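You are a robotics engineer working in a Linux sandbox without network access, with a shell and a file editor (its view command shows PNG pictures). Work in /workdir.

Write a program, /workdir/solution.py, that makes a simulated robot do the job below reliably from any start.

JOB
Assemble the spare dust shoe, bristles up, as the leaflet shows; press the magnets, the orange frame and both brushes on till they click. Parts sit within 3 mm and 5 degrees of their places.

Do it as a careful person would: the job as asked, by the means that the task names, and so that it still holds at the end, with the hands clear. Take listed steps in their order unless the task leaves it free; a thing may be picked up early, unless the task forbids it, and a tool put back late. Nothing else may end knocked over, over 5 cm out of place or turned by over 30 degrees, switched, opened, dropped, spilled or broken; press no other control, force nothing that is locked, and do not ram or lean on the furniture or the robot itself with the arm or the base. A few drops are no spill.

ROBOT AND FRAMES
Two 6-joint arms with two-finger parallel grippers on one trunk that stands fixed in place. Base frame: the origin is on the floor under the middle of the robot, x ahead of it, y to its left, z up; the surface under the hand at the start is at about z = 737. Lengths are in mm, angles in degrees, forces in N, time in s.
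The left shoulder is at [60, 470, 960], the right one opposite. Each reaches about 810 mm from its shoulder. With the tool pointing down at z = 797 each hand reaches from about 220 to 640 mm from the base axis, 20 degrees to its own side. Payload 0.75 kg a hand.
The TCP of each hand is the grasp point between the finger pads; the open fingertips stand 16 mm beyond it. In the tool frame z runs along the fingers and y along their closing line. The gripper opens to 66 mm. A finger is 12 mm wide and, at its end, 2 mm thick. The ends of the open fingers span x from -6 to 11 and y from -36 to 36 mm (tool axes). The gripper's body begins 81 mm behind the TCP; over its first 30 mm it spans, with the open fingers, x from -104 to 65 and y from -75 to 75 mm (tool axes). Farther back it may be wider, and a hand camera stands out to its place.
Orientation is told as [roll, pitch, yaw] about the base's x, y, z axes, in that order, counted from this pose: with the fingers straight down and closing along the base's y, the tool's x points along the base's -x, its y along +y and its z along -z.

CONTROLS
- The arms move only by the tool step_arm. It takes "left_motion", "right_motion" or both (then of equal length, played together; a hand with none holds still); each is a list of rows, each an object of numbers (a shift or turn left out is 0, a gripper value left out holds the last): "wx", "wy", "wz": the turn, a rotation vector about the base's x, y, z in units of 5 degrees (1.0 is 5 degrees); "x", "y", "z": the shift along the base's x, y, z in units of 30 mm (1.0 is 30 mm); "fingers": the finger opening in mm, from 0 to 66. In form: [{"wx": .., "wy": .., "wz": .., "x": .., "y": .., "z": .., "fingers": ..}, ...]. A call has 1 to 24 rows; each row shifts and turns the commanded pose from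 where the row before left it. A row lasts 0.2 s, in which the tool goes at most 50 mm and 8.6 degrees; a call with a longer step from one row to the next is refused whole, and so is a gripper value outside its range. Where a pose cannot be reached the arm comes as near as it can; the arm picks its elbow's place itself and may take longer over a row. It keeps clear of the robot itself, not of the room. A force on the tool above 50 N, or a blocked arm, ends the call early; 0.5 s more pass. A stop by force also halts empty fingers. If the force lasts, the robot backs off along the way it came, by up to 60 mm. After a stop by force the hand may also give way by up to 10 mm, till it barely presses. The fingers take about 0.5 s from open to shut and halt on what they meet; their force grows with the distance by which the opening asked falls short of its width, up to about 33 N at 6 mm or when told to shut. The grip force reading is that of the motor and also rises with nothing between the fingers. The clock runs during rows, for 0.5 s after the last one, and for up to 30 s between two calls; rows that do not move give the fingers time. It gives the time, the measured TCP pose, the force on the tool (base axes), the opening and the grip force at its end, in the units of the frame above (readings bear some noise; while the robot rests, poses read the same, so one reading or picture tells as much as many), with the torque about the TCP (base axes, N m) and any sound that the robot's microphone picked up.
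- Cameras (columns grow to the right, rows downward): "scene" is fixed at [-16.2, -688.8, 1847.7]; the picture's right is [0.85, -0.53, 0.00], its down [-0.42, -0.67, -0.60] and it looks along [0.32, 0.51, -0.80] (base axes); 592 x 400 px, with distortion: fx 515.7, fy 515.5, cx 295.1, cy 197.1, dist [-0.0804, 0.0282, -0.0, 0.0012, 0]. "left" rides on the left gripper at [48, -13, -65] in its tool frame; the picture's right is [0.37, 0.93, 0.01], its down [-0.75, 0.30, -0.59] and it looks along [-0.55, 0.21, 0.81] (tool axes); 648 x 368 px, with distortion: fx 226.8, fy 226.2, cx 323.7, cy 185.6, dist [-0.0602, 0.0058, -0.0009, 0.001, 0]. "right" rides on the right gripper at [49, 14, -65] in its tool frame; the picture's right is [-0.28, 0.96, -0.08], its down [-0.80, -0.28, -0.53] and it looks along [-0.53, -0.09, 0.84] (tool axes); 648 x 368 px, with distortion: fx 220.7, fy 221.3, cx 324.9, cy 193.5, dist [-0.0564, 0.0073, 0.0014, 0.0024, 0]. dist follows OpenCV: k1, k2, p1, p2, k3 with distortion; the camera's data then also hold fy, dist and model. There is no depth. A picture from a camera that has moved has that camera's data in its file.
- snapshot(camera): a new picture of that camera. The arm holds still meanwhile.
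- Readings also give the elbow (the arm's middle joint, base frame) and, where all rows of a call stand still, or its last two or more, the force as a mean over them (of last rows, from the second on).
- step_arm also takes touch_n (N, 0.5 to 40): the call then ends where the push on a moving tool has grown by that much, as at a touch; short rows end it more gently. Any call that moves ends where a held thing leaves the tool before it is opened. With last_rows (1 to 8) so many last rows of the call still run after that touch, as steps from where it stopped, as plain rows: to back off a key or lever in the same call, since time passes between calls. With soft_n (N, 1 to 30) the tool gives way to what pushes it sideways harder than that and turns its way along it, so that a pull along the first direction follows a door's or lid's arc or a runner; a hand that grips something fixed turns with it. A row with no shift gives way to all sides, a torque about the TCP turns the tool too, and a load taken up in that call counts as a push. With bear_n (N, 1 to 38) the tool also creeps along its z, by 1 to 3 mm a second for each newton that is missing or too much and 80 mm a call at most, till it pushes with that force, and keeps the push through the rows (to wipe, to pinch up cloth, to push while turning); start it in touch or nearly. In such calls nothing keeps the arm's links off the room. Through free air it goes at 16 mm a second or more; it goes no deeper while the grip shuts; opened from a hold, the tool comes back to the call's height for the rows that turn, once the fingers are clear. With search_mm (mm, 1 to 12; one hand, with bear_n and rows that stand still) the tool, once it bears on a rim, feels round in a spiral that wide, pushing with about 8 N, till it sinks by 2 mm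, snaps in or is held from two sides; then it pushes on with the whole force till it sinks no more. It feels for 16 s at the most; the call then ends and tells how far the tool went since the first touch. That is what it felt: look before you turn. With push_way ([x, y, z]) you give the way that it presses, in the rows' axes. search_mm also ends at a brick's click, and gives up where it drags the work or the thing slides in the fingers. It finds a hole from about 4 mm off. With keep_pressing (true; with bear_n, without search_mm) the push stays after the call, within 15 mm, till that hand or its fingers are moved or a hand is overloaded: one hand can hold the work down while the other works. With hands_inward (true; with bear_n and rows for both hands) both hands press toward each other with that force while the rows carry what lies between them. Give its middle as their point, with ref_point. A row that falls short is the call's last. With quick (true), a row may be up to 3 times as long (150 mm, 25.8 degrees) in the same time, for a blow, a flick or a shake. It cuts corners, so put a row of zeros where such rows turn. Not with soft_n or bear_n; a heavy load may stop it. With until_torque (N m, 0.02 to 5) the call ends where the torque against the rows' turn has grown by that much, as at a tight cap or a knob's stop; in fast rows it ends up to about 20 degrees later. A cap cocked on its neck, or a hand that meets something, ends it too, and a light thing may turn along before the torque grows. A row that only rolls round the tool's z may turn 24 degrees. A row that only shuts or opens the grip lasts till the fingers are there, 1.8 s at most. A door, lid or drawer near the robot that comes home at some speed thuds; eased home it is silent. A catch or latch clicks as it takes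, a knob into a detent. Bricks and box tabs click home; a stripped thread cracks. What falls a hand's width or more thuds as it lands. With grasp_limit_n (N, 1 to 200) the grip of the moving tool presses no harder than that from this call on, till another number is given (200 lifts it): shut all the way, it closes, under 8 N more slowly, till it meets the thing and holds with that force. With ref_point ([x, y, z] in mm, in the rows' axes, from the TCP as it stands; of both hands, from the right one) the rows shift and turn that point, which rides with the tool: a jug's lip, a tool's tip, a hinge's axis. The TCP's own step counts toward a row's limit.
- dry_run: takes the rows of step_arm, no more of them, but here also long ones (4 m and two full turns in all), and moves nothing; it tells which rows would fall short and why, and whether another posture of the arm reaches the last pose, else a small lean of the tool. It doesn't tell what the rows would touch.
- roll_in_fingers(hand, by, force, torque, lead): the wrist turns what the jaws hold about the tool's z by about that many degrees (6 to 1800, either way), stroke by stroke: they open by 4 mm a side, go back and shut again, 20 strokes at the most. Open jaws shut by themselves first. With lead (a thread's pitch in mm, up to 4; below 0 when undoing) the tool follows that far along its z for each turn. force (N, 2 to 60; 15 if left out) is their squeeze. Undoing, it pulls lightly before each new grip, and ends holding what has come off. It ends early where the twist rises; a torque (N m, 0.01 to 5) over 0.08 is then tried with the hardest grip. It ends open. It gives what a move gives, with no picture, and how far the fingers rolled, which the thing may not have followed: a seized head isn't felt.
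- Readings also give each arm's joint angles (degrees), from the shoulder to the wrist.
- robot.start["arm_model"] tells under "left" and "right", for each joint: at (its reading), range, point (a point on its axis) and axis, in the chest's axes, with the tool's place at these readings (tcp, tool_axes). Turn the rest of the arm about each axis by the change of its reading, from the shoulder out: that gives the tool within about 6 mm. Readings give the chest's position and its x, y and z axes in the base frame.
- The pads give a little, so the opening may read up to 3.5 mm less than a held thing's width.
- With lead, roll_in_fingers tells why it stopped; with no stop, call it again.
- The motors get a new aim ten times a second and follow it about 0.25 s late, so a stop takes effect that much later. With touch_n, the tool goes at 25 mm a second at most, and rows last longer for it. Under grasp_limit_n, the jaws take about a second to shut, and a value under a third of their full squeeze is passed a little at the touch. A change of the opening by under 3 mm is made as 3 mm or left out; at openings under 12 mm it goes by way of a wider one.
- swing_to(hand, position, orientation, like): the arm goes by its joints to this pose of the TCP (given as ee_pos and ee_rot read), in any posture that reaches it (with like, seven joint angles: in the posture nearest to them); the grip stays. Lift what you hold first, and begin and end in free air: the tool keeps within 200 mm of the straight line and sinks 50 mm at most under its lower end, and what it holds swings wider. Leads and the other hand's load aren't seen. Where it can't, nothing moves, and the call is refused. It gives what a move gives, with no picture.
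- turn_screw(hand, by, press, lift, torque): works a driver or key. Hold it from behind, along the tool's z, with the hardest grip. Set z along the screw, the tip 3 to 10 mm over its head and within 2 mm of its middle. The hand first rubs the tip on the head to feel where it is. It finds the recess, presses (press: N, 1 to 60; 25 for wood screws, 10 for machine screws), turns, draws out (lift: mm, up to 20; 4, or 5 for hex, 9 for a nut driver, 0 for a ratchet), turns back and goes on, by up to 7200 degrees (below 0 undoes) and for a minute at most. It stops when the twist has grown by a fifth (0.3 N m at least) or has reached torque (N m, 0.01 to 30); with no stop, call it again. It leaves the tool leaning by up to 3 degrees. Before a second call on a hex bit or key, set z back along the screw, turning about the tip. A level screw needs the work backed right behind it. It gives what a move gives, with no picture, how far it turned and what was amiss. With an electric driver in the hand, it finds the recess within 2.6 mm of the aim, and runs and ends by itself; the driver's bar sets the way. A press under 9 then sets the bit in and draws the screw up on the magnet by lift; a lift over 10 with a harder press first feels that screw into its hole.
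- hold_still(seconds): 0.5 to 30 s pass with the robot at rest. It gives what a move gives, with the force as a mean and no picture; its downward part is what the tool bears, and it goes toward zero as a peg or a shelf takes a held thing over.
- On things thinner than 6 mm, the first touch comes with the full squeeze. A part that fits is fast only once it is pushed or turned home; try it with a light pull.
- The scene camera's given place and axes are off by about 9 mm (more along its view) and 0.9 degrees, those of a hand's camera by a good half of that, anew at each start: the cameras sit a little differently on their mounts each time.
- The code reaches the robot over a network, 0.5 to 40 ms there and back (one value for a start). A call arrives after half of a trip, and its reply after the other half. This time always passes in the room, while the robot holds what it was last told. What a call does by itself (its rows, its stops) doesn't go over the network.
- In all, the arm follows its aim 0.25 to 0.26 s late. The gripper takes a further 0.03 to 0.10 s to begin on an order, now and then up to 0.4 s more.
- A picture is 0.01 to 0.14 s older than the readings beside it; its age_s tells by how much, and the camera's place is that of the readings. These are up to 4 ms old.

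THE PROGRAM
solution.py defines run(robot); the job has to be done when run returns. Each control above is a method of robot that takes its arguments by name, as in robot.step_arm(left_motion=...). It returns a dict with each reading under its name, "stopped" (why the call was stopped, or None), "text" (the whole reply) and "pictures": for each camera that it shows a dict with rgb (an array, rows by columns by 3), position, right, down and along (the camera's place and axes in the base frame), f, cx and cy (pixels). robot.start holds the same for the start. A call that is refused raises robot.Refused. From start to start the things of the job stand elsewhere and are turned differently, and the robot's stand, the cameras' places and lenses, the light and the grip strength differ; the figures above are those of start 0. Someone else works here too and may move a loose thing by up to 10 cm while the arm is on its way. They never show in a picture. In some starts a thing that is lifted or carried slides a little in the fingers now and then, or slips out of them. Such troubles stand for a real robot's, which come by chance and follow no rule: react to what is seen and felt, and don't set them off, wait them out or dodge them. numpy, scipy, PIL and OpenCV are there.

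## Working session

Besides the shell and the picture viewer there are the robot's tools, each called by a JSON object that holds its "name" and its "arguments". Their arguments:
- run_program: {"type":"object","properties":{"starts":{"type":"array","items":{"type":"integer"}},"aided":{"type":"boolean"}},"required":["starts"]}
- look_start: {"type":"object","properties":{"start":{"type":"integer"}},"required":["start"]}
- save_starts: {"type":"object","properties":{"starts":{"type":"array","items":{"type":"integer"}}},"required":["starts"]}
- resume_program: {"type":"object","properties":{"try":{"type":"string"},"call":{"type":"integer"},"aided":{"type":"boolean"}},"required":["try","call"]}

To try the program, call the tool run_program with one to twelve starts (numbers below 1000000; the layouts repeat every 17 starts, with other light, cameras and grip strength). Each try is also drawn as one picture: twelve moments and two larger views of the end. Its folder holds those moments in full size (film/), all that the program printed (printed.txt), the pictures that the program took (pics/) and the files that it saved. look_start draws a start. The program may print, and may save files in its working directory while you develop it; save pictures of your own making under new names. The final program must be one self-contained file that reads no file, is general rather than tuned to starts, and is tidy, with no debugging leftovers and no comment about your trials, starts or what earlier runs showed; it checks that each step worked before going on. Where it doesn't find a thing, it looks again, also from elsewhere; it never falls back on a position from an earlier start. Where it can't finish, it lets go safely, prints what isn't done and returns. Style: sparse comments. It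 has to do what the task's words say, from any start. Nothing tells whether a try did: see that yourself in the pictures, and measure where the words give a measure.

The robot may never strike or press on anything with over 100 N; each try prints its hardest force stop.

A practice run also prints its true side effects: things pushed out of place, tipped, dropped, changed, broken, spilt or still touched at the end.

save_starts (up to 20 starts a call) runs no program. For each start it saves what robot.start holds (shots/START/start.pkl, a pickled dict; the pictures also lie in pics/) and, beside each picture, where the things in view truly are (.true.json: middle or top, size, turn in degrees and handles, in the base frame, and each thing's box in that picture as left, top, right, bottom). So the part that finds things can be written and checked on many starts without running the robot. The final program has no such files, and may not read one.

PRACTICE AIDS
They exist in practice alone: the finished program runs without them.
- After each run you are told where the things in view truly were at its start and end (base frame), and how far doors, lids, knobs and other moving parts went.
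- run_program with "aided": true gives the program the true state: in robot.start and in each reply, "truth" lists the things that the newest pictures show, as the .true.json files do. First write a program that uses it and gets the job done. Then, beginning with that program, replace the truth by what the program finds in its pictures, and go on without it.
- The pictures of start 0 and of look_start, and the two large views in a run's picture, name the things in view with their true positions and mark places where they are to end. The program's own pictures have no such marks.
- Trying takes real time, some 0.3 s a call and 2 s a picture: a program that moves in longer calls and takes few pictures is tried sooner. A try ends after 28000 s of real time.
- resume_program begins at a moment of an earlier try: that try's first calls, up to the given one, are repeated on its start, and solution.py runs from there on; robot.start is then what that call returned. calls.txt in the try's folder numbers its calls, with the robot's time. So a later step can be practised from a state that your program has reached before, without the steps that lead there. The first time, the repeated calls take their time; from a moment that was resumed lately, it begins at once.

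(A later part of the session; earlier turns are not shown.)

```bash
cd /workdir && sed -n 20,165p src/4*.py
```

```text
def closed(region, radius):
    return cv2.morphologyEx(np.uint8(region), cv2.MORPH_CLOSE, disc(radius))


class View:
    """A picture from a hand's camera; its place follows the arm's calibration."""

    def __init__(self, arm, picture):
        self.arm, self.joints, self.opening = arm, arm.joints, arm.opening
        self.rgb = np.asarray(picture['rgb'], np.float32)
        self.size = self.rgb.shape[1::-1]
        self.focal = np.array([picture['f'], picture.get('fy', picture['f'])])
        self.centre = np.array([picture['cx'], picture['cy']])
        self.lens = np.array(picture.get('dist', np.zeros(5)), float)
        self.widest = max(np.linspace(0, 7, 71), key=lambda r: np.sqrt(r) * self.gain(r))
        self.locate()
        self.load = [arm.load.at(self.tool @ arm.load.pose)] if arm.load else []

    def locate(self):
        self.tool = forward(self.arm.shoulder, self.joints + self.arm.offsets)[0]
        self.pose = self.tool @ self.arm.mount
        self.eye = self.pose[:3, 3]
        self.fingers = Part('fingers', Fingers(self.opening), T=self.tool)

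    def gain(self, r):
        k1, k2, _, _, k3 = self.lens
        return 1 + r * (k1 + r * (k2 + r * k3))

    def project(self, points):
        local = (points - self.eye) @ self.pose[:3, :3]
        depth = np.maximum(local[..., 2], 1)
        x, y = local[..., 0] / depth, local[..., 1] / depth
        r = np.minimum(x * x + y * y, self.widest)
        gain, near, (p1, p2) = self.gain(r), r < self.widest, self.lens[2:4]
        return np.stack([x * gain + near * (2 * p1 * x * y + p2 * (r + 2 * x * x)),
                         y * gain + near * (p1 * (r + 2 * y * y) + 2 * p2 * x * y)], -1) * self.focal + self.centre

    def inside(self, pixels, border=3):
        return ((pixels > border) & (pixels < np.array(self.size) - 1 - border)).all(-1)

    def sample(self, pixels, image=None):
        return cv2.remap(self.rgb if image is None else image, pixels.astype(np.float32), None, cv2.INTER_LINEAR,
                         borderMode=cv2.BORDER_REPLICATE)

    def hidden(self, points, things, margin=0.0):
        sight = self.eye - points
        length = norm(sight)[:, None]
        steps = np.minimum(np.r_[0.8, 1.6:60:1.8, 62:110:4], length)
        samples = points[:, None] + sight[:, None] * (steps / length)[..., None]
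        covered = np.zeros(len(points), bool)
        for thing in things:
            covered |= thing.distance(samples).min(1) < margin
        return covered

    def behind(self, thing, points, margin=1.0, depth=135):
        sight = points - self.eye
        length = norm(sight)[:, None]
        samples = self.eye + sight[:, None] * (np.minimum(np.linspace(12, depth, 62), length) / length)[..., None]
        return thing.distance(samples).min(1) < margin

    def rays(self, step):
        """A grid of pixels and the directions in which they look."""
        pixels = np.float32(np.dstack(np.meshgrid(*(np.arange(1.5, size, step) for size in self.size))))
        K = np.array([[self.focal[0], 0, self.centre[0]], [0, self.focal[1], self.centre[1]], [0, 0, 1]])
        plain = cv2.undistortPoints(pixels.reshape(-1, 1, 2), K, self.lens).reshape(-1, 2)
        rays = np.c_[plain, np.ones(len(plain))] @ self.pose[:3, :3].T
        return pixels, rays / norm(rays)[:, None]

    @cached_property
    def open_pixels(self):
        """1 where the fingers and their load leave the view free."""
        pixels, rays = self.rays(4)
        free = ~self.behind(self.fingers, self.eye + 250 * rays, 1.5)
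        for load in self.load:
            free &= ~self.behind(load, self.eye + 250 * rays, 5, 250)
        return cv2.resize(free.reshape(pixels.shape[:2]).astype(np.float32), self.size)

    @cached_property
    def colours(self):
        """For each kind of surface, how much each pixel looks like it, judged against the table."""
        rgb = cv2.GaussianBlur(self.rgb, (0, 0), 0.7)
        warm = greyness(rgb) - self.arm.table_tone
        bare = (np.abs(warm) < 12) & (rgb[..., 2] > 45) & (self.open_pixels > 0.9)
        red, green, blue = np.moveaxis(rgb / (np.median(rgb[bare], 0) if bare.sum() > 500 else 110), -1, 0)
        other, dim = np.maximum(ramp(warm, 14, 28), ramp(red, 1.55, 1.8)), ramp(blue, 0.62, 0.42)
        orange = ramp(warm, 80, 120) * ramp(red, 1.15, 1.45)
        return {'table': (1 - other) * (1 - dim), 'thing': ramp(warm, 14, 28), 'orange': orange, 'dark': dim * (1 - orange),
                'white': other * ramp(np.minimum(green, blue + 0.2), 1.0, 1.25),
                'metal': other * ramp(warm, 130, 100) * ramp(green, 0.25, 0.4)}

    def without(self, parts):
        """This view with what these parts cover left out."""
        view = copy(self)
        view.colours, view.open_pixels = self.colours, self.open_pixels.copy()
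        for part in parts:
            pixels = self.project(apply(part.pose, part.volume(3)))
            mask = np.ones(self.rgb.shape[:2], np.uint8)
            mask[tuple(np.rint(pixels[self.inside(pixels, 0)]).astype(int).T[::-1])] = 0
            view.open_pixels *= cv2.erode(mask, disc(2 + 4 * self.focal[0] / norm(part.place - self.eye), 1))
        return view

    def shows(self, point):
        pixel = self.project(point)
        return self.inside(pixel) and self.open_pixels[int(pixel[1]), int(pixel[0])] > 0.5

    def plan(self, image, z):
        """An image laid on the map's grid at the level z, and how much each cell of it counts."""
        points = np.dstack([GRID, np.full(GRID.shape[:2], z)])
        pixels = self.project(points)
        sharp = (self.eye[2] - z) / norm(points - self.eye) ** 3 * 1e5
        return self.sample(pixels, image.astype(np.float32)), self.sample(pixels, self.open_pixels) * self.inside(pixels) * sharp

    def table_in(self, part):
        """The share of a part's bulk in whose place the table shows."""
        pixels = self.project(apply(part.pose[None], part.core()))
        return np.mean(self.sample(pixels, np.float32(self.colours['table'] * self.open_pixels)) * self.inside(pixels))

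    def edges_of(self, part, others=()):
        """The part's visible outline, as points, tangents and outward directions in its own frame."""
        points, tangents, outward = part.shape.outline(apply(inv(part.pose), self.eye) / part.scale)
        edge = points * part.scale, tangents, outward
        edge = chosen(edge, self.inside(self.project(apply(part.pose, edge[0]))))
        if isinstance(part.shape, Fingers) or not len(edge[0]):
            return edge
        world = apply(part.pose, edge[0])
        near = [other for other in [*others, *self.load]
                if other.name != part.name and norm(other.place - part.place) < 260]
        return chosen(edge, ~(self.hidden(world, [part], -0.15) | self.hidden(world, near, 0.5)
                              | self.behind(self.fingers, world)))

    def across(self, T, edge):
        """Pixels of an outline and its outward normals in the picture."""
        pixels = self.project(apply(T, edge[0]))
        along = self.project(apply(T, edge[0] + 0.05 * edge[1])) - pixels
        normals = along[..., ::-1] * [1, -1] / (norm(along)[..., None] + 1e-12)
        out = self.project(apply(T, edge[0] + 0.05 * edge[2])) - pixels
        return pixels, normals * np.sign((out * normals).sum(-1))[..., None]

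    def seek(self, pixels, normals, tone, radius):
        """For each outline point, the offset of the best matching edge along its normal, or nan."""
        steps = np.arange(-radius - 2.5, radius + 2.51, 0.25)
        profile = tone(self.sample(pixels[:, None] + normals[:, None] * steps[None, :, None]))
        slope = -4 * gaussian_filter1d(profile, 2.6, axis=1, order=1)
        peaks = (slope >= np.roll(slope, 1, 1)) & (slope > np.roll(slope, -1, 1)) & (np.abs(steps) <= radius)
        merit = np.where(peaks, slope, 0) * np.exp(-0.5 * (steps / radius) ** 2)
```

```bash
cd /workdir && cat src/5*.py
```

```text
# ---------------------------------------------------------------- the bench

HOVER, CARRY, ROOM, SHADOW = 75.0, 28.0, 14.0, 27.0
PLATFORM_EDGE, PLATFORM_TOP = 212.0, 838.0


def box(x0, x1, y, z0, z1):
    """Points on the skin of a box that lies evenly about y = 0."""
    axes = [np.linspace(a, b, int((b - a) / 22) + 2) for a, b in ((x0, x1), (-y, y), (z0, z1))]
    return np.array([p for p in itertools.product(*axes) if p[0] in (x0, x1) or abs(p[1]) == y or p[2] == z1])


HAND_SKIN = np.vstack([box(-30, 30, 75, -105, -65), box(-104, -40, 22, -135, -93), box(40, 66, 30, -85, -55),
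                       box(-38, 38, 38, -225, -150)[::2]])


def finger_edges(opening):
    back = np.array([0, 6, 14, 26, 42, 62.0])
    x0, x1, y0, y1 = Fingers(opening).section(back)
    return np.vstack([np.c_[x, side * y, TIP[2] - back] for x in (x0, x1) for y in (y0, y1) for side in (1, -1)])


def on_map(chart, points):
    cells = np.rint((points[..., :2] - GRID[0, 0]) / CELL).astype(int)
    return chart[cells[..., 0].clip(0, chart.shape[0] - 1), cells[..., 1].clip(0, chart.shape[1] - 1)]


class Bench:
    """The table, the kit on it and whatever else stands there."""

    def __init__(self, level, scale):
        self.level, self.scale = level, scale
        self.body = Part('body', Body(), scale)
        self.frame = Part('frame', Frame(), scale, seat=(0, 0, 16))
        self.brushes = [Part('wide brush', Brush(45, 1), scale, seat=(0, 0, 26)),
                        Part('narrow brush', Brush(47, -1), scale, seat=(0, 0, 26))]
        self.inserts = [Part('collar', Collar(), scale, seat=(0, 0, 4)),
                        Part('grille', Grille(), scale, seat=(SPAN, 0, 10))]
        self.magnets = [Part(name, LyingMagnet(), scale, seat=(*socket, 10))
                        for name, socket in zip(('first magnet', 'second magnet'), SOCKETS)]
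        self.parts = [self.body, self.frame, *self.brushes, *self.inserts, *self.magnets]
        self.shoe = [self.body]
        self.fixed = np.zeros(GRID.shape[:2], np.float32)
        self.bare = np.ones(GRID.shape[:2], np.uint8)

    def others(self, part):
        return [other for other in self.parts if other is not part and other.pose is not None]

    @property
    def anchor(self):
        """The part by which the shoe is best seen."""
        return self.frame if self.frame in self.shoe else self.body

    def loose(self):
        return [part for part in self.parts if part not in self.shoe]

    def askew(self, part):
        """Whether a loose part rests on something other than the table."""
        return part.pose[2, 3] > self.level + 2 or tilt_of(part.pose) > 2 * DEG

    def levelled(self, part, T):
        return flat(*T[:2, 3], self.level + part.seat[2, 3] * (part in self.shoe), yaw_of(T))

    def place(self, part, T):
        """Sets a part's pose; the parts of the shoe go together."""
        for member in self.shoe if part in self.shoe else [part]:
            member.pose = None
            if T is not None:
                member.pose = member.last = T @ inv(part.seat) @ member.seat

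    def join(self, part):
        self.shoe.append(part)
        self.place(self.body, self.body.last)

    def footprint(self, part):
        """The distance of each cell of the map from a part."""
        return part.distance(np.dstack([GRID, np.full(GRID.shape[:2], part.pose[2, 3] + 4)]))

    def chart(self, views):
        """Maps the free table, and the height of all that is no part, from where the table shows."""
        views = [view.without(self.others(None)) for view in views]

        def shows(z, benefit=-0.03):
            plans = [view.plan(view.colours['table'] - 0.35, self.level + z) for view in views]
            return (sum(vote * np.sqrt(weight) for vote, weight in plans) + benefit > 0).astype(np.uint8)

        nearest = np.min([self.footprint(part) for part in self.others(None)], 0)
        bare = opened(shows(0, 0.06 * (nearest < 50) - 0.03) | (nearest < 8), 6)
        patches = cv2.findContours(closed(opened(bare, 9), 45), cv2.RETR_EXTERNAL, cv2.CHAIN_APPROX_SIMPLE)[0]
        table = cv2.fillConvexPoly(np.zeros_like(bare), cv2.convexHull(max(patches, key=cv2.contourArea)), 1)
        self.bare = cv2.medianBlur(bare | (nearest < SHADOW), 3) * table
        height = np.full(table.shape, 290.0)
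        for z in (90, 70, 56, 44, 34, 26, 18):
            height[shows(z) > 0] = z
        # What hides much of the table, as a leaflet does, leans back from its foot.
        taken = (self.bare == 0) & (np.cumsum(cv2.erode(table, disc(15)), 0) > 0)
        taken &= table + opened(taken, 45) > 0
        depth = GRID[..., 0] - np.maximum.accumulate(GRID[..., 0] * ~taken)
        self.fixed = (np.minimum(height, 30 + 2.2 * depth) * taken).astype(np.float32)
        self.fixed[GRID[..., 0] < PLATFORM_EDGE] = PLATFORM_TOP - self.level

    def guesses(self, views, part, region=True):
        """Where a part may lie in these views, best first, each with a mark from 0 to 1."""
        others, found = self.others(part), []
        rivals = [other for other in others if part.shape.colour in ('metal', other.shape.colour)]
        allowed = closed(self.bare, 30) * region
        for other in rivals:
            allowed = allowed * (self.footprint(other) > 3)
        if part.is_magnet:
            allowed = allowed * (room_in(opened(self.fixed > 0, 15) == 0) > 10)
        clear = [view.without(others) for view in views] if part.is_magnet else views
        for score, T in candidates(clear, part, self.levelled(part, np.eye(4))[2, 3], 6 + 14 * part.is_magnet, allowed):
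            guess = part.at(T)
            if part.is_magnet:
                near = np.argsort([norm(view.eye - guess.place) + 999 * (not view.shows(guess.place)) for view in clear])
                match = max((Blob(views[k], guess, others, 6) for k in near[:3]), key=lambda blob: blob.share)
            else:
                match = Match(views, guess, spread(5, 0.5, 0.1, 10), others, radii=(5, 4, 2.5, 2.5, 1.5))
            points = apply(match.pose, part.volume(4))
            if all((other.distance(points) < 0).mean() < 0.15 for other in rivals):
                found.append((score * match.share, self.levelled(part, match.pose)))
        return sorted(found, key=lambda guess: -guess[0])

    def match(self, view, part, T, off):
        """The best match for a part shifted and turned a little from a pose, at the same level."""
        part, others = part.at(T), self.others(part)
        if part.is_magnet:
            return Blob(view, part, others, off)
        steps = np.linspace(-off, off, 2 * int(off / 1.2) + 1)
        yaws = np.linspace(-off, off, 5) if part.shape.symmetry == 1 else [0]
        starts = []
        for yaw in yaws:
            turned = twisted(T, np.r_[0, 0, 0, 0, 0, yaw * DEG], part.middle)
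            poses = shift(*np.array(list(itertools.product(steps, steps))).T, 0) @ turned
            scores = contrast(view, part.at(turned), poses, others, reach=2.0)
            starts.append((scores.max(), poses[scores.argmax()]))
        doubt = spread(off / 2, 0.02, 0.01, max(yaws[-1] / 2, 0.01))
        return max((Match([view], part, doubt, others, start=start, radii=(4, 2.5, 1.5))
                    for start in (T, max(starts, key=lambda item: item[0])[1])), key=lambda match: match.share)

    def resting(self, part, near):
        """Poses round about a place, in each of which a part rests on whatever stands there."""
        steps, yaws = np.arange(-40, 41, 4.0), np.arange(0, max(2 * np.pi / part.shape.symmetry, 0.01), 10 * DEG)
        x, y, yaw = np.array(list(itertools.product(steps + near[0], steps + near[1], yaws))).T
        turned = turn('z', yaw) @ shift(-part.middle[0], 0, 0)
        sole = part.volume(3)
        sole = apply(turned, RANDOM.permutation(sole[sole[:, 2] < 1])[:70])
        ground = on_map(self.skyline([part], pegs=False), sole + np.c_[x, y, 0 * x][:, None])
        tips = np.array([np.eye(4)] + [pose(rot(tilt * DEG * turn('z', way * DEG)[:3, 0]), ORIGIN)
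                                       for tilt in range(5, 36, 6) for way in range(0, 360, 20)])
        heights = np.array([(ground - sole @ tip[2, :3]).max(1) for tip in tips])
        return shift(x, y, heights.min(0)) @ tips[heights.argmin(0)] @ turned

    def fits_in(self, part):
        """Whether a part keeps out of the table and the other parts."""
        points = apply(part.pose, part.core())
        return np.mean(np.min([points[:, 2] - self.level] + [other.distance(points) for other in self.others(None)
                                                             if other.name != part.name], 0) < -2) < 0.02

    def identify(self, views, part, T):
        """Places a part that lies somewhere near a pose, flat or on what stands there; False if it is not seen."""
        view, guess = views[-1], part.at(T)
        starts = [self.levelled(part, T)] + [T for _, T in self.guesses([view], part, around(guess.place, 35))[:2]]
        level = [self.match(view, part, start, 6) for start in starts]
        marks = {match: match.share + 0.1 for match in level if match.sure}
        if not part.is_magnet and (part not in self.shoe or len(self.shoe) == 1):
            marks = {match: mark for match, mark in marks.items() if self.fits_in(part.at(match.pose))}
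            if max(marks.values(), default=0) < 0.95:
                poses = self.resting(part, guess.place)
                for start in poses[np.argsort(-likeness(views[-7:], guess, poses))[:16]]:
                    match = Match([view], part.at(start), spread(3, 2, 3, 5), self.others(part), radii=(7, 4, 4, 2.5, 1.5))
                    if match.sure and self.fits_in(part.at(match.pose)):
                        marks[match] = match.share
                marks = {match: mark + likeness(views[-7:], guess, match.pose[None])[0] for match, mark in marks.items()}
        if marks:
            match = max(marks, key=marks.get)
            part.shape = match.shape
            flat_on_table = norm(gap(self.levelled(part, match.pose), match.pose, part.middle) / spread(9, 3, 3, 9)) < 1
            self.place(part, self.levelled(part, match.pose) if flat_on_table else match.pose)
        return bool(marks)

    def track(self, view, part, off):
        """Updates a part that lies about where it was; False if it is not seen there."""
        match = self.match(view, part, part.pose, off)
        if not match.whole:
            return True
        if not match.sure or type(match.shape) is not type(part.shape):
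            return False
        self.place(part, twisted(part.pose, gap(part.pose, match.pose, part.middle) * [1, 1, 0, 0, 0, 1], part.middle))
        if isinstance(part.shape, Grille):
            part.pose = along_spokes(view, part)
        return True

    def follow(self, view, part, off):
        """Tracks a loose part, or the shoe by whichever of its large parts shows; True if it was seen."""
        if part in self.shoe:
            return any(self.track(view, mark, off) for mark in (self.frame, self.body, *self.brushes) if mark in self.shoe)
        # A dark part's edges can vanish in its own shadow.
        return self.track(view, part, off) or part.shape.colour == 'dark' and view.table_in(part) < 0.03

    def surprise(self, view):
        """What has changed, if the view shows the table in a part's place or a thing on the free table."""
        for part in self.others(None):
            if part.shape.colour != 'metal' and norm(part.place - view.eye) < 320 and view.table_in(part) > 0.35:
                return f'the {part.name} has moved'
        thing, weight = view.plan(view.colours['thing'], self.level)
        new = (thing > 0.8) & (weight > 0.5) & (cv2.erode(self.bare, disc(12)) > 0)
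        cells = np.c_[GRID[new], np.full(new.sum(), self.level + 1)]
        rays = cells[:, None] + (view.eye - cells)[:, None] * np.linspace(0, 1, 50)[:, None]
        new[new] = headroom(cv2.dilate(self.skyline(), disc(21)), rays) > 0
        return 'something stands on the free table' if opened(new, 6).sum() > 50 else None

    def skyline(self, skipped=(), pegs=True):
        """The height of everything but the skipped parts."""
        heights = self.fixed.copy()
        for part in self.parts:
            T = part.last if part in self.shoe else part.pose
            if T is not None and part not in skipped:
                top = T[2, 3] - self.level + (part.shape.height + pegs * PEG * (part is self.frame)) * part.scale
                heights = np.maximum(heights, np.float32(top) * (self.footprint(part.at(T)) < 1.5))
        return heights + np.float32(self.level)

    def spots(self, part, count, region=True, skipped=()):
        """Poses with room for a part in a region of the table."""
        skipped = [other for other in self.parts if other.name == part.name or other in skipped]
        free = cv2.erode(self.bare, disc(ROOM)) * region * (self.skyline(skipped) < self.level + 1)
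        room = room_in(free)
        if room.max() <= ROOM:
            raise Failed(f'no room for the {part.name}')
        points = part.volume(6)
        cells = RANDOM.choice(GRID[room > ROOM], 12000)
        poses = flat(*cells.T, self.level, RANDOM.uniform(-np.pi, np.pi, len(cells))) @ shift(-part.middle[0], 0, 0)
        return poses[on_map(room, apply(poses, points[points[:, 2] < 1][::2])).min(1) > ROOM][:count]

    def detour(self, part, spots):
        """The cost of carrying a part to each spot and on to the body, and of leaving it near an edge."""
        places = apply(spots, part.middle)
        edge = on_map(room_in(self.bare), places)
        return (norm(places - part.place) + norm(places - self.body.last[:3, 3])) / 600 + 0.8 * ramp(edge, 110, 30)


def room_in(region):
    return cv2.distanceTransform(region.astype(np.uint8), cv2.DIST_L2, 5).clip(0, len(GRID)) * CELL


def around(point, radius):
    return norm(GRID - point[:2]) < radius


def headroom(chart, points):
    return (points[..., 2] - on_map(chart, points)).min(-1)


class Grips:
    """The ways to hold a part, as tool poses in its frame, leaning about the closing line."""

    def __init__(self, bench, part, grips=None, leans=(0, -12, 12, -24, 24, -36, 36), margin=16):
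        rows = itertools.product(part.shape.grips if grips is None else grips, (0, np.pi), leans)
        x, y, z, across, width, half_turn, lean = np.array([(*grip, a, b * DEG) for grip, a, b in rows]).T
        self.poses = (flat(x * part.scale, y * part.scale, z * part.scale, across + half_turn - np.pi / 2)
                      @ shift(3 * np.sin(lean), 0, 4.9 * np.abs(np.sin(lean))) @ turn('y', -lean) @ DOWN @ shift(*-TIP))
        self.bench, self.lean, self.width = bench, np.abs(lean), width * part.scale
        self.strain = 0.025 * np.hypot(x - part.shape.middle[0], y) + 2 * np.abs(np.sin(2 * across)) * (part.shape.symmetry == 2)
        self.fingers = np.array([finger_edges(min(w + margin, WIDE_OPEN)) for w in self.width])

    def costs(self, arm, poses, skipped, only=True):
        """How awkward each grip is with the part at each pose; infinite where the hand does not get there."""
        tools = np.asarray(poses)[:, None] @ self.poses
        q = arm.solve(tools)
        fits = in_range(q, 3 * DEG) & in_range(arm.solve(raised(tools, HOVER)), 1 * DEG) & only
        skyline = self.bench.skyline(skipped[:1])
        skin = apply(tools[fits], HAND_SKIN)
        fingers = apply(tools[fits], self.fingers[np.nonzero(fits)[1]])
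        clear = ((headroom(cv2.dilate(skyline, disc(15)), skin) > 7)
                 & (headroom(cv2.dilate(self.bench.skyline(skipped), disc(6)), fingers) > 0))
        cost = np.full(fits.shape, np.inf)
        crowded = sum(0.4 * ramp(headroom(cv2.dilate(skyline, disc(room)), skin), 12, 0) for room in (30, 54))
        cost[fits] = np.where(clear, crowded, np.inf)
        return (cost + 0.5 * ramp(q[..., 2], 62 * DEG, 39 * DEG) + 0.5 * ramp(q[..., 4], 35 * DEG, 17 * DEG)
                + 0.2 * ramp(np.abs(q[..., 5]), 90 * DEG, 170 * DEG) + 0.3 * np.abs(q[..., 3]))
```

```bash
cd /workdir && cat src/6*.py src/7*.py
```

```text
# ---------------------------------------------------------------- looking and moving

TABLE_GUESS = 740.0


class Changed(Failed):
    """The bench no longer looks as mapped."""


def cheapest(costs):
    return np.unravel_index(costs.argmin(), costs.shape)


class Hands:
    """Both arms at the bench; one works while the other waits beside its shoulder."""

    def __init__(self, robot):
        self.robot = robot
        self.arms = [Arm(robot, 'left'), Arm(robot, 'right')]
        self.bench = Bench(TABLE_GUESS, 0.97)
        self.working, self.wary = None, True

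    def look(self, arm):
        arm.read(self.robot.hold_still(seconds=0.5))
        reply = self.robot.snapshot(camera=arm.side)
        arm.listen(reply)
        return View(arm, reply['pictures'][arm.side])

    def costs(self, grips, poses, skipped, only=(True, True)):
        """By arm, pose and grip; a little chance keeps a second try from repeating the first."""
        costs = np.array([grips.costs(arm, poses, skipped, use) for arm, use in zip(self.arms, only)])
        return costs + RANDOM.uniform(0, 0.15, (2, 1, len(grips.poses)))

    def route(self, arm, stations):
        """The cost and the joint positions of a way through these stations, lifted over what stands there."""
        held = apply(arm.load.pose, arm.load.volume(8)) if arm.load else finger_edges(WIDE_OPEN)
        skin = np.vstack([HAND_SKIN, finger_edges(arm.opening), finger_edges(0), held])
        pace = np.array([2.2, 2.2, 3, 6, 4, 8] if arm.load else [4, 4, 5, 8, 6, 8]) * DEG
        path = []
        for a, b in zip(stations, stations[1:]):
            count = int(np.abs((b - a) / pace).max()) + 2
            path += [a + (b - a) * (k + 1) / count for k in range(count)]
        tools = np.array([forward(arm.shoulder, q + arm.offsets)[0] for q in path])
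        room = headroom(cv2.dilate(self.bench.skyline(), disc(18)), apply(tools, skin))
        lifts = maximum_filter1d(np.clip(22 - room, 0, None), 5)
        path = arm.solve(np.array([raised(arm.pose, lifts[0]), *raised(tools, lifts),
                                   *raised(tools[-1], np.arange(0, lifts[-1] + 1, 15)[::-1])]))
        return lifts.max() + 6 * len(path) if lifts.max() < 110 and in_range(path, -5 * DEG).all() else np.inf, path

    def go(self, arm, goal):
        """Takes a hand through free air to a pose."""
        if self.working not in (None, arm):
            self.park(self.working)
        self.working = arm
        start, end = arm.joints, arm.solve(goal)
        drawn_in = [np.r_[q[0], np.array([5, 88, 0, 87]) * DEG, q[5]] for q in (start, end)]
        turning = [[np.r_[(start + share * (end - start))[:5], q[5]] for q in (start, end)] for share in (0, 0.5, 1)]
        cost, path = min((self.route(arm, [start, *stations, end]) for stations in ([], *turning, drawn_in)),
                         key=lambda route: route[0])
        if not np.isfinite(cost):
            raise Failed(f'no free way for the {arm.side} hand')
        arm.follow(path, fingers=None if arm.load else WIDE_OPEN)

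    def park(self, arm):
        self.working = None
        self.go(arm, shift(300, arm.shoulder[1], 1020) @ DOWN)
        self.working = None

    def overview(self, arm):
        y, yaw = (230, -15) if arm.side == 'left' else (-120, 15)
        views = []
        for x, z, pitch in ((250, 980, 0), (370, 980, 0), (480, 950, -18)):
            self.go(arm, shift(x, y, z) @ turn('y', pitch * DEG) @ turn('z', yaw * DEG) @ DOWN)
            views.append(self.look(arm))
        return views

    def look_round(self, arm, target):
        """Views of a point from postures that differ in every joint."""
        views, sign = [], 1 if arm.side == 'left' else -1
        bearing = np.arctan2(*(target - arm.shoulder)[1::-1])
        for reach, swing, spin, height in ((400, 0, 0, 330), (540, -14, -70, 390), (540, 8, 60, 390), (545, 0, 150, 350)):
            wrist = apply(flat(*arm.shoulder[:2], target[2], bearing + sign * swing * DEG), [reach, 0, height])
            sight = (target - wrist) / norm(target - wrist)
            axis = np.cross(sight, UP)
            lean = pose(rot(axis / norm(axis) * np.arccos(-sight[2])), wrist + HAND * sight)
            goal = lean @ turn('z', bearing + sign * spin * DEG) @ DOWN
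            if in_range(arm.solve(goal)):
                self.go(arm, goal)
                views.append(self.look(arm))
        return views

    def survey(self):
        """Calibrates both arms on the body and the frame; returns the views taken."""
        marks = [self.bench.body, self.bench.frame]
        views, mounts, sightings = [], {}, []

        def note(new):
            views.extend(new)
            for view, part in itertools.product(new, marks):
                match = sighting(view, part, TABLE_GUESS)
                if match:
                    sightings.append((view, part, match))

        for arm in self.arms:
            self.park(arm)
        for arm in self.arms:
            new = self.overview(arm)
            information = find_mount(new).information
            mounts[arm] = arm.mount, np.linalg.cholesky(information).T
            tones = []
            for view in new:
                view.locate()
                tone, weight = view.plan(greyness(cv2.blur(view.rgb, (3, 3))), TABLE_GUESS)
                tones.append(tone[(weight > 0.1) & (np.abs(GRID - [420, 110]) < [110, 270]).all(-1)])
            arm.table_tone = np.median(np.concatenate(tones))
            note(new)
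        target = np.mean([part.at(T).place for part in marks for _, T in candidates(views, part, TABLE_GUESS, 1)], 0)
        for arm in self.arms[::-1]:
            note(self.look_round(arm, target))
        level, scale, _ = calibrate(mounts, sightings, TABLE_GUESS)
        self.bench = Bench(level, scale)
        for view in views:
            view.locate()
        return views

    def close_look(self, place, distance):
        """A view of a place on the bench from near by, or None."""
        mark = Part('mark', Magnet(), T=shift(*place[:2], max(place[2], self.bench.level + 10)))
        grips = Grips(self.bench, mark, wall_grips(0, 0, range(0, 180, 15), 0, 50), np.arange(-48, 49, 12))
        grips.poses = grips.poses @ shift(0, 0, -distance)
        costs = self.costs(grips, [mark.pose], [])[:, 0] + 1.5 * grips.lean
        for cost, arm in zip(costs, self.arms):
            sights = (grips.poses @ arm.mount)[:, None, :3, 3] * np.linspace(0.1, 1, 40)[:, None]
            cost += 2 * (headroom(cv2.dilate(self.bench.skyline(), disc(9)), mark.pose[:3, 3] + sights) < 0)
            cost += ramp(on_map(room_in(closed(self.bench.bare, 30)), place - 0.3 * sights[:, -1]), 30, 0)
            cost += 0.3 * (arm is not self.working) + 5 * bool(arm.load)
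        k, index = cheapest(costs)
        if not np.isfinite(costs[k, index]):
            return None
        self.go(self.arms[k], mark.pose @ grips.poses[index])
        return self.look(self.arms[k])

    def confirm(self, part, T, views):
        """Looks closely whether a part lies near a pose; if so, it is placed there."""
        view = self.close_look(part.at(self.bench.levelled(part, T)).place, 110 if part.shape.symmetry == 1 else 70)
        views += filter(None, [view])
        return view is not None and self.bench.identify(views, part, T)

    def blind_spot(self, views, near, avoided):
        """The place where the most table is yet to be seen, the nearer to a point the sooner."""
        bench = self.bench
        plans = [view.plan(view.colours['table'], bench.level) for view in views]
        unseen = ramp(np.max([(table > 0.7) * weight for table, weight in plans], 0), 1.0, 0.0)
        unseen *= closed(bench.bare, 24) * (bench.fixed < 60)
        for part in bench.others(None):
            unseen *= bench.footprint(part) > 3
        unseen = cv2.blur(unseen ** 3, (7, 7)) / (1 + (norm(GRID - near[:2]) / 120) ** 2)
        for place in avoided:
            unseen *= ~around(place, 50)
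        return np.r_[GRID[cheapest(-unseen)], bench.level]

    def find(self, part, views, patience=0):
        """Looks for a part where it was last, then where the views suggest, then where they showed nothing."""
        self.bench.place(part, None)
        if part.last is not None and self.confirm(part, part.last, views):
            return True
        near = np.mean([other.place for other in self.bench.others(None)], 0) if part.last is None else part.last[:3, 3]
        refuted, searched = [], []
        while True:
            guesses = [T for mark, T in self.bench.guesses(views, part)
                       if mark > 0.15 + 0.15 * sum(norm(part.at(T).place - place) < 15 for place in refuted)]
            if guesses and len(refuted) < 4 + len(searched):
                if self.confirm(part, guesses[0], views):
                    return True
                refuted.append(part.at(guesses[0]).place)
            elif len(searched) < patience:
                searched.append(self.blind_spot(views, near, searched))
                views += filter(None, [self.close_look(searched[-1], 130)])
            else:
                return False

    def lay_out(self):
        """Calibrates, finds the kit and maps the table."""
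        views = self.survey()
        bench = self.bench
        for part in bench.parts:
            bench.place(part, next((T for mark, T in bench.guesses(views, part) if mark > 0.15), None))
        bench.chart(views)
        for part in bench.parts:
            self.find(part, views, 8)
        bench.chart(views)

    def look_over(self):
        return [view for arm in sorted(self.arms, key=lambda arm: arm is not self.working) for view in self.overview(arm)]

    def take_stock(self):
        """Looks the whole bench over and finds what has moved; True if anything had."""
        bench, views = self.bench, self.look_over()
        doubtful = {part: part.pose for part in [bench.anchor, *bench.loose()] if part.pose is None or part.is_magnet
                    or Match(views, part, spread(0.7, 0.3, 0.1, 0.5), bench.others(part), radii=(1.5,)).share < 0.5}
        for part in doubtful:
            if not part.is_magnet:
                bench.place(part, None)
        for part in sorted(doubtful, key=lambda part: (part.is_magnet, doubtful[part] is None)):
            self.find(part, views)
        return any(T is None or part.pose is None or norm(part.at(T).place - part.place) > 8 for part, T in doubtful.items())


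# ---------------------------------------------------------------- handling

REGRIP_COST = 1.2
LEANING_REACH = 720.0
TIPPING_TURN = 80 * DEG


class Handling(Hands):
    """Picking parts up and putting them down."""

    def watch(self, arm, part=None, off=6.0):
        """Looks whether all is as mapped, and brings the load and one part up to date; True if that was seen."""
        view = self.look(arm)
        if arm.load:
            self.measure_load(view)
        seen = part is not None and self.bench.follow(view, part, off)
        change = self.wary and self.bench.surprise(view)
        if change:
            raise Changed(change)
        return seen

    def pick(self, arm, part, grips, index):
        bench, grip, width = self.bench, grips.poses[index], grips.width[index]
        round_part, planned, askew = part.shape.symmetry == np.inf, yaw_of(part.pose), bench.askew(part)

        def goal():
            return part.pose @ turn('z', (planned - yaw_of(part.pose)) * round_part) @ grip

        def check(off, needed):
            if not self.watch(arm, part, off) and needed or abs(wrap(yaw_of(part.pose) - planned)) > 25 * DEG:
                bench.place(part, None)
                raise Failed(f'the {part.name} is not where it was')

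        self.go(arm, raised(goal(), HOVER - 40) @ shift(0, 0, -40))
        check(6, not askew)
        arm.line(raised(goal(), part.shape.height + 10 - apply(grip, TIP)[2]), fingers=width + 16)
        check(3, part.is_magnet and not askew)
        arm.line(raised(goal(), 8))
        arm.settle(goal(), within=1.3)
        arm.fingers(0)
        if abs(arm.opening - width + 1) > (2.2 if part.shape.colour == 'metal' and not askew else 6):
            bench.place(part, bench.levelled(part, part.pose))
            bench.place(part, None)
            self.release(arm, width)
            raise Failed(f'the fingers missed the {part.name}')
        held = inv(arm.pose) @ part.pose
        held[1, 3] -= apply(inv(arm.pose) @ goal(), TIP)[1]
        arm.load, arm.load_width, arm.load_view, arm.slipped = part.at(held), arm.opening, None, False
        bench.place(part, None)
        if part.shape.colour != 'metal':
            self.measure_load(self.look(arm), not askew)
        arm.line(raised(arm.pose, CARRY))
        self.feel_load(arm)

    def held_part(self, arm):
        return next(part for part in self.bench.parts if part.name == arm.load.name)

    def feel_load(self, arm):
        part = self.held_part(arm)
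        part.last = arm.pose @ arm.load.pose
        if arm.slipped or arm.opening < arm.load_width - max(3.5, 0.4 * arm.load_width):
            arm.load, arm.slipped = None, False
            raise Failed(f'the {part.name} slipped out')

    def measure_load(self, view, on_table=False):
        """Updates how the load sits in the fingers, where it shows beside them."""
        arm, load = view.arm, view.load[0]
        self.feel_load(arm)
        if load.shape.colour == 'metal':
            return
        axes, point = np.kron(np.eye(2), view.tool[:3, :3]), apply(inv(arm.load.pose), TIP)

        def fitted(slide, radii):
            doubt = np.diag(np.square([slide, 0.5, slide, 1 * DEG, 2 * slide * DEG, 2 * DEG]))
            return Match([view], load, axes @ doubt @ axes.T, point=point, radii=radii)

        brush = isinstance(load.shape, Brush)
        held = drift(arm.load_view, view, arm.load) if brush and arm.load_view else None
        if held is None:
            match = fitted(0.5, (4, 2.5, 1.5))
            if match.share < 0.7:
                wider = ([Match([view], load, spread(0.8, 0.3, 0.3, 3), point=point, radii=(12, 8, 5, 2.5, 1.5))] if on_table
                         else [fitted(3, (12, 8, 5, 2.5, 1.5)), fitted(5, (25, 18, 12, 8, 5, 2.5, 1.5))])
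                match = max(match, *wider, key=lambda other: other.share + 0.15 * (other is match))
            if match.share > (0.35 if brush else 0.55) and match.count > 12:
                held = inv(view.tool) @ match.pose
        arm.load_view = view if on_table or held is not None else None
        if held is not None:
            arm.load.pose = held

    def release(self, arm, width, height=HOVER):
        arm.load = None
        arm.fingers(width + 12)
        arm.line(raised(arm.pose, height))

    def put(self, arm, place):
        part = self.held_part(arm)
        self.go(arm, raised(place @ inv(arm.load.pose), CARRY))
        self.watch(arm)
        goal = place @ inv(arm.load.pose)
        arm.line(raised(goal, 8))
        arm.line(raised(goal, -0.7), pace=3, free=False)
        self.feel_load(arm)
        part.shape = arm.load.shape
        self.bench.place(part, place)
        self.release(arm, arm.load_width + 4)

    def set_down(self, arm):
        """Puts what a hand holds on a near piece of the table that it sees to be free."""
        view = self.look(arm)
        table, weight = view.plan(view.colours['table'], self.bench.level)
        spots = self.bench.spots(arm.load, 900, (table > 0.5) | (weight < 0.1))
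        grips = Grips(self.bench, arm.load, [(0, 0, 0, 0, arm.load_width)], [0])
        grips.poses[:] = inv(arm.load.pose)
        costs = (grips.costs(arm, raised(spots, 4), [])[:, 0] + 3 * self.bench.detour(view.load[0], spots)
                 + 2 * (on_map(weight, apply(spots, arm.load.middle)) < 0.1))
        if not np.isfinite(costs.min(initial=np.inf)):
            raise Failed(f'no place to set the {arm.load.name} down')
        self.put(arm, spots[costs.argmin()])

    def relocate(self, part, spots, extra, limit=np.inf):
        """Moves a part to the cheapest of these spots; False if none comes under the limit."""
        grips = Grips(self.bench, part, leans=range(-54, 55, 9)) if part.is_magnet else Grips(self.bench, part)
        beneath = self.bench.shoe if self.bench.askew(part) else []
        taking = self.costs(grips, [part.pose], [part])
        if not np.isfinite(taking.min()):
            taking = self.costs(grips, [part.pose], [part, *beneath])
        costs = (taking + 1.5 * grips.lean + grips.strain + self.costs(grips, spots, [part], np.isfinite(taking))
                 + np.reshape(extra, (-1, 1)))
        if not costs.min(initial=np.inf) < limit:
            return False
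        k, spot, index = cheapest(np.where(costs < limit, costs, np.inf) + self.bench.detour(part, spots)[:, None])
        self.pick(self.arms[k], part, grips, index)
        self.put(self.arms[k], spots[spot])
        return True

    def set_aside(self, part, region=True):
        """Moves a part to a region of the table, if it can be near the arm that works on the shoe."""
        spots = self.bench.spots(part, 400, region)
        shoulder = min((arm.shoulder for arm in self.arms), key=lambda point: norm(point - self.bench.body.last[:3, 3]))
        return self.relocate(part, spots, 1.5 * ramp(norm((apply(spots, part.middle) - shoulder)[:, :2]), 500, 720))

    def make_room(self, part):
        """Moves away the neighbour that is most in the way; the body only while little is fitted to it."""
        bench = self.bench
        distance = bench.footprint(part)
        movable = bench.loose() + [bench.body] * (len(bench.shoe) <= 3)
        nearness = {other: distance[bench.footprint(other) < 3].min() - other.shape.height / 2
                    for other in movable if other.name != part.name and other.pose is not None}
        for reach, other in itertools.product((70, 120), sorted(nearness, key=nearness.get)):
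            if nearness[other] < reach and self.set_aside(other, distance > reach - 15 + other.shape.height):
                return
        raise Failed(f'the hands cannot get at the {part.name}')

    def fetch(self, part, grips, using):
        """Picks a part up with a grip that suits its use (costs by arm and grip) and returns which.

        Where that is not to be had, it shifts the part or a neighbour instead and returns None.
        """
        direct = self.costs(grips, [part.pose], [part])[:, 0] + using
        if direct.min() > using.min() + REGRIP_COST:
            within_reach = around(self.arms[cheapest(using)[0]].shoulder, LEANING_REACH + part.middle[0])
            spots = self.bench.spots(part, 600, within_reach)
            later = (self.costs(grips, spots, [part], using < using.min() + 2.5) + using[:, None]).min((0, 2))
            usable = np.isfinite(later)
            if self.relocate(part, spots[usable], later[usable] + REGRIP_COST, direct.min()):
                return None
        if not np.isfinite(direct.min()):
            return self.make_room(part)
        k, index = cheapest(direct)
        self.pick(self.arms[k], part, grips, index)
        return k, index

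    def stand(self, magnet, next_grips, next_use):
        """Takes a lying magnet with the hand leaning one way and sets it upright leaning the other."""
        grips = Grips(self.bench, magnet, magnet.shape.grips[:1], (-44, -39, -34, 34, 39, 44))
        ahead = np.sign(grips.poses[:, 0, 2])
        grips.poses = shift(-2.5 * ahead, 0, 0) @ grips.poses
        upright = Part(magnet.name, Magnet(), magnet.scale)
        spots = self.bench.spots(upright, 600)
        costs = np.full((2, len(spots), len(ahead)), np.inf)
        turns = {}
        for sign in (1, -1):
            turns[sign] = shift(0, 0, 8.3 * magnet.scale) @ turn('y', sign * TIPPING_TURN) @ shift(*-magnet.middle)
            costs = np.minimum(costs, self.costs(grips, spots @ turns[sign], [magnet], [ahead == sign] * 2))
        onward = self.costs(next_grips, spots, [magnet], next_use < next_use.min() + 0.5) + next_use[:, None]
        costs += (np.minimum(onward.min((0, 2)) - next_use.min(), 2.5) + self.bench.detour(magnet, spots))[:, None]
        costs += 0.5 * (grips.poses[:, 2, 0] < 0)
        if not np.isfinite(costs.min()):
            raise Failed(f'no place to stand the {magnet.name}')
        taken = self.fetch(magnet, grips, costs.min(1))
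        if taken:
            k, index = taken
            arm = self.arms[k]
            arm.load = upright.at(arm.load.pose @ inv(turns[ahead[index]]))
            self.put(arm, spots[costs[k, :, index].argmin()])
```

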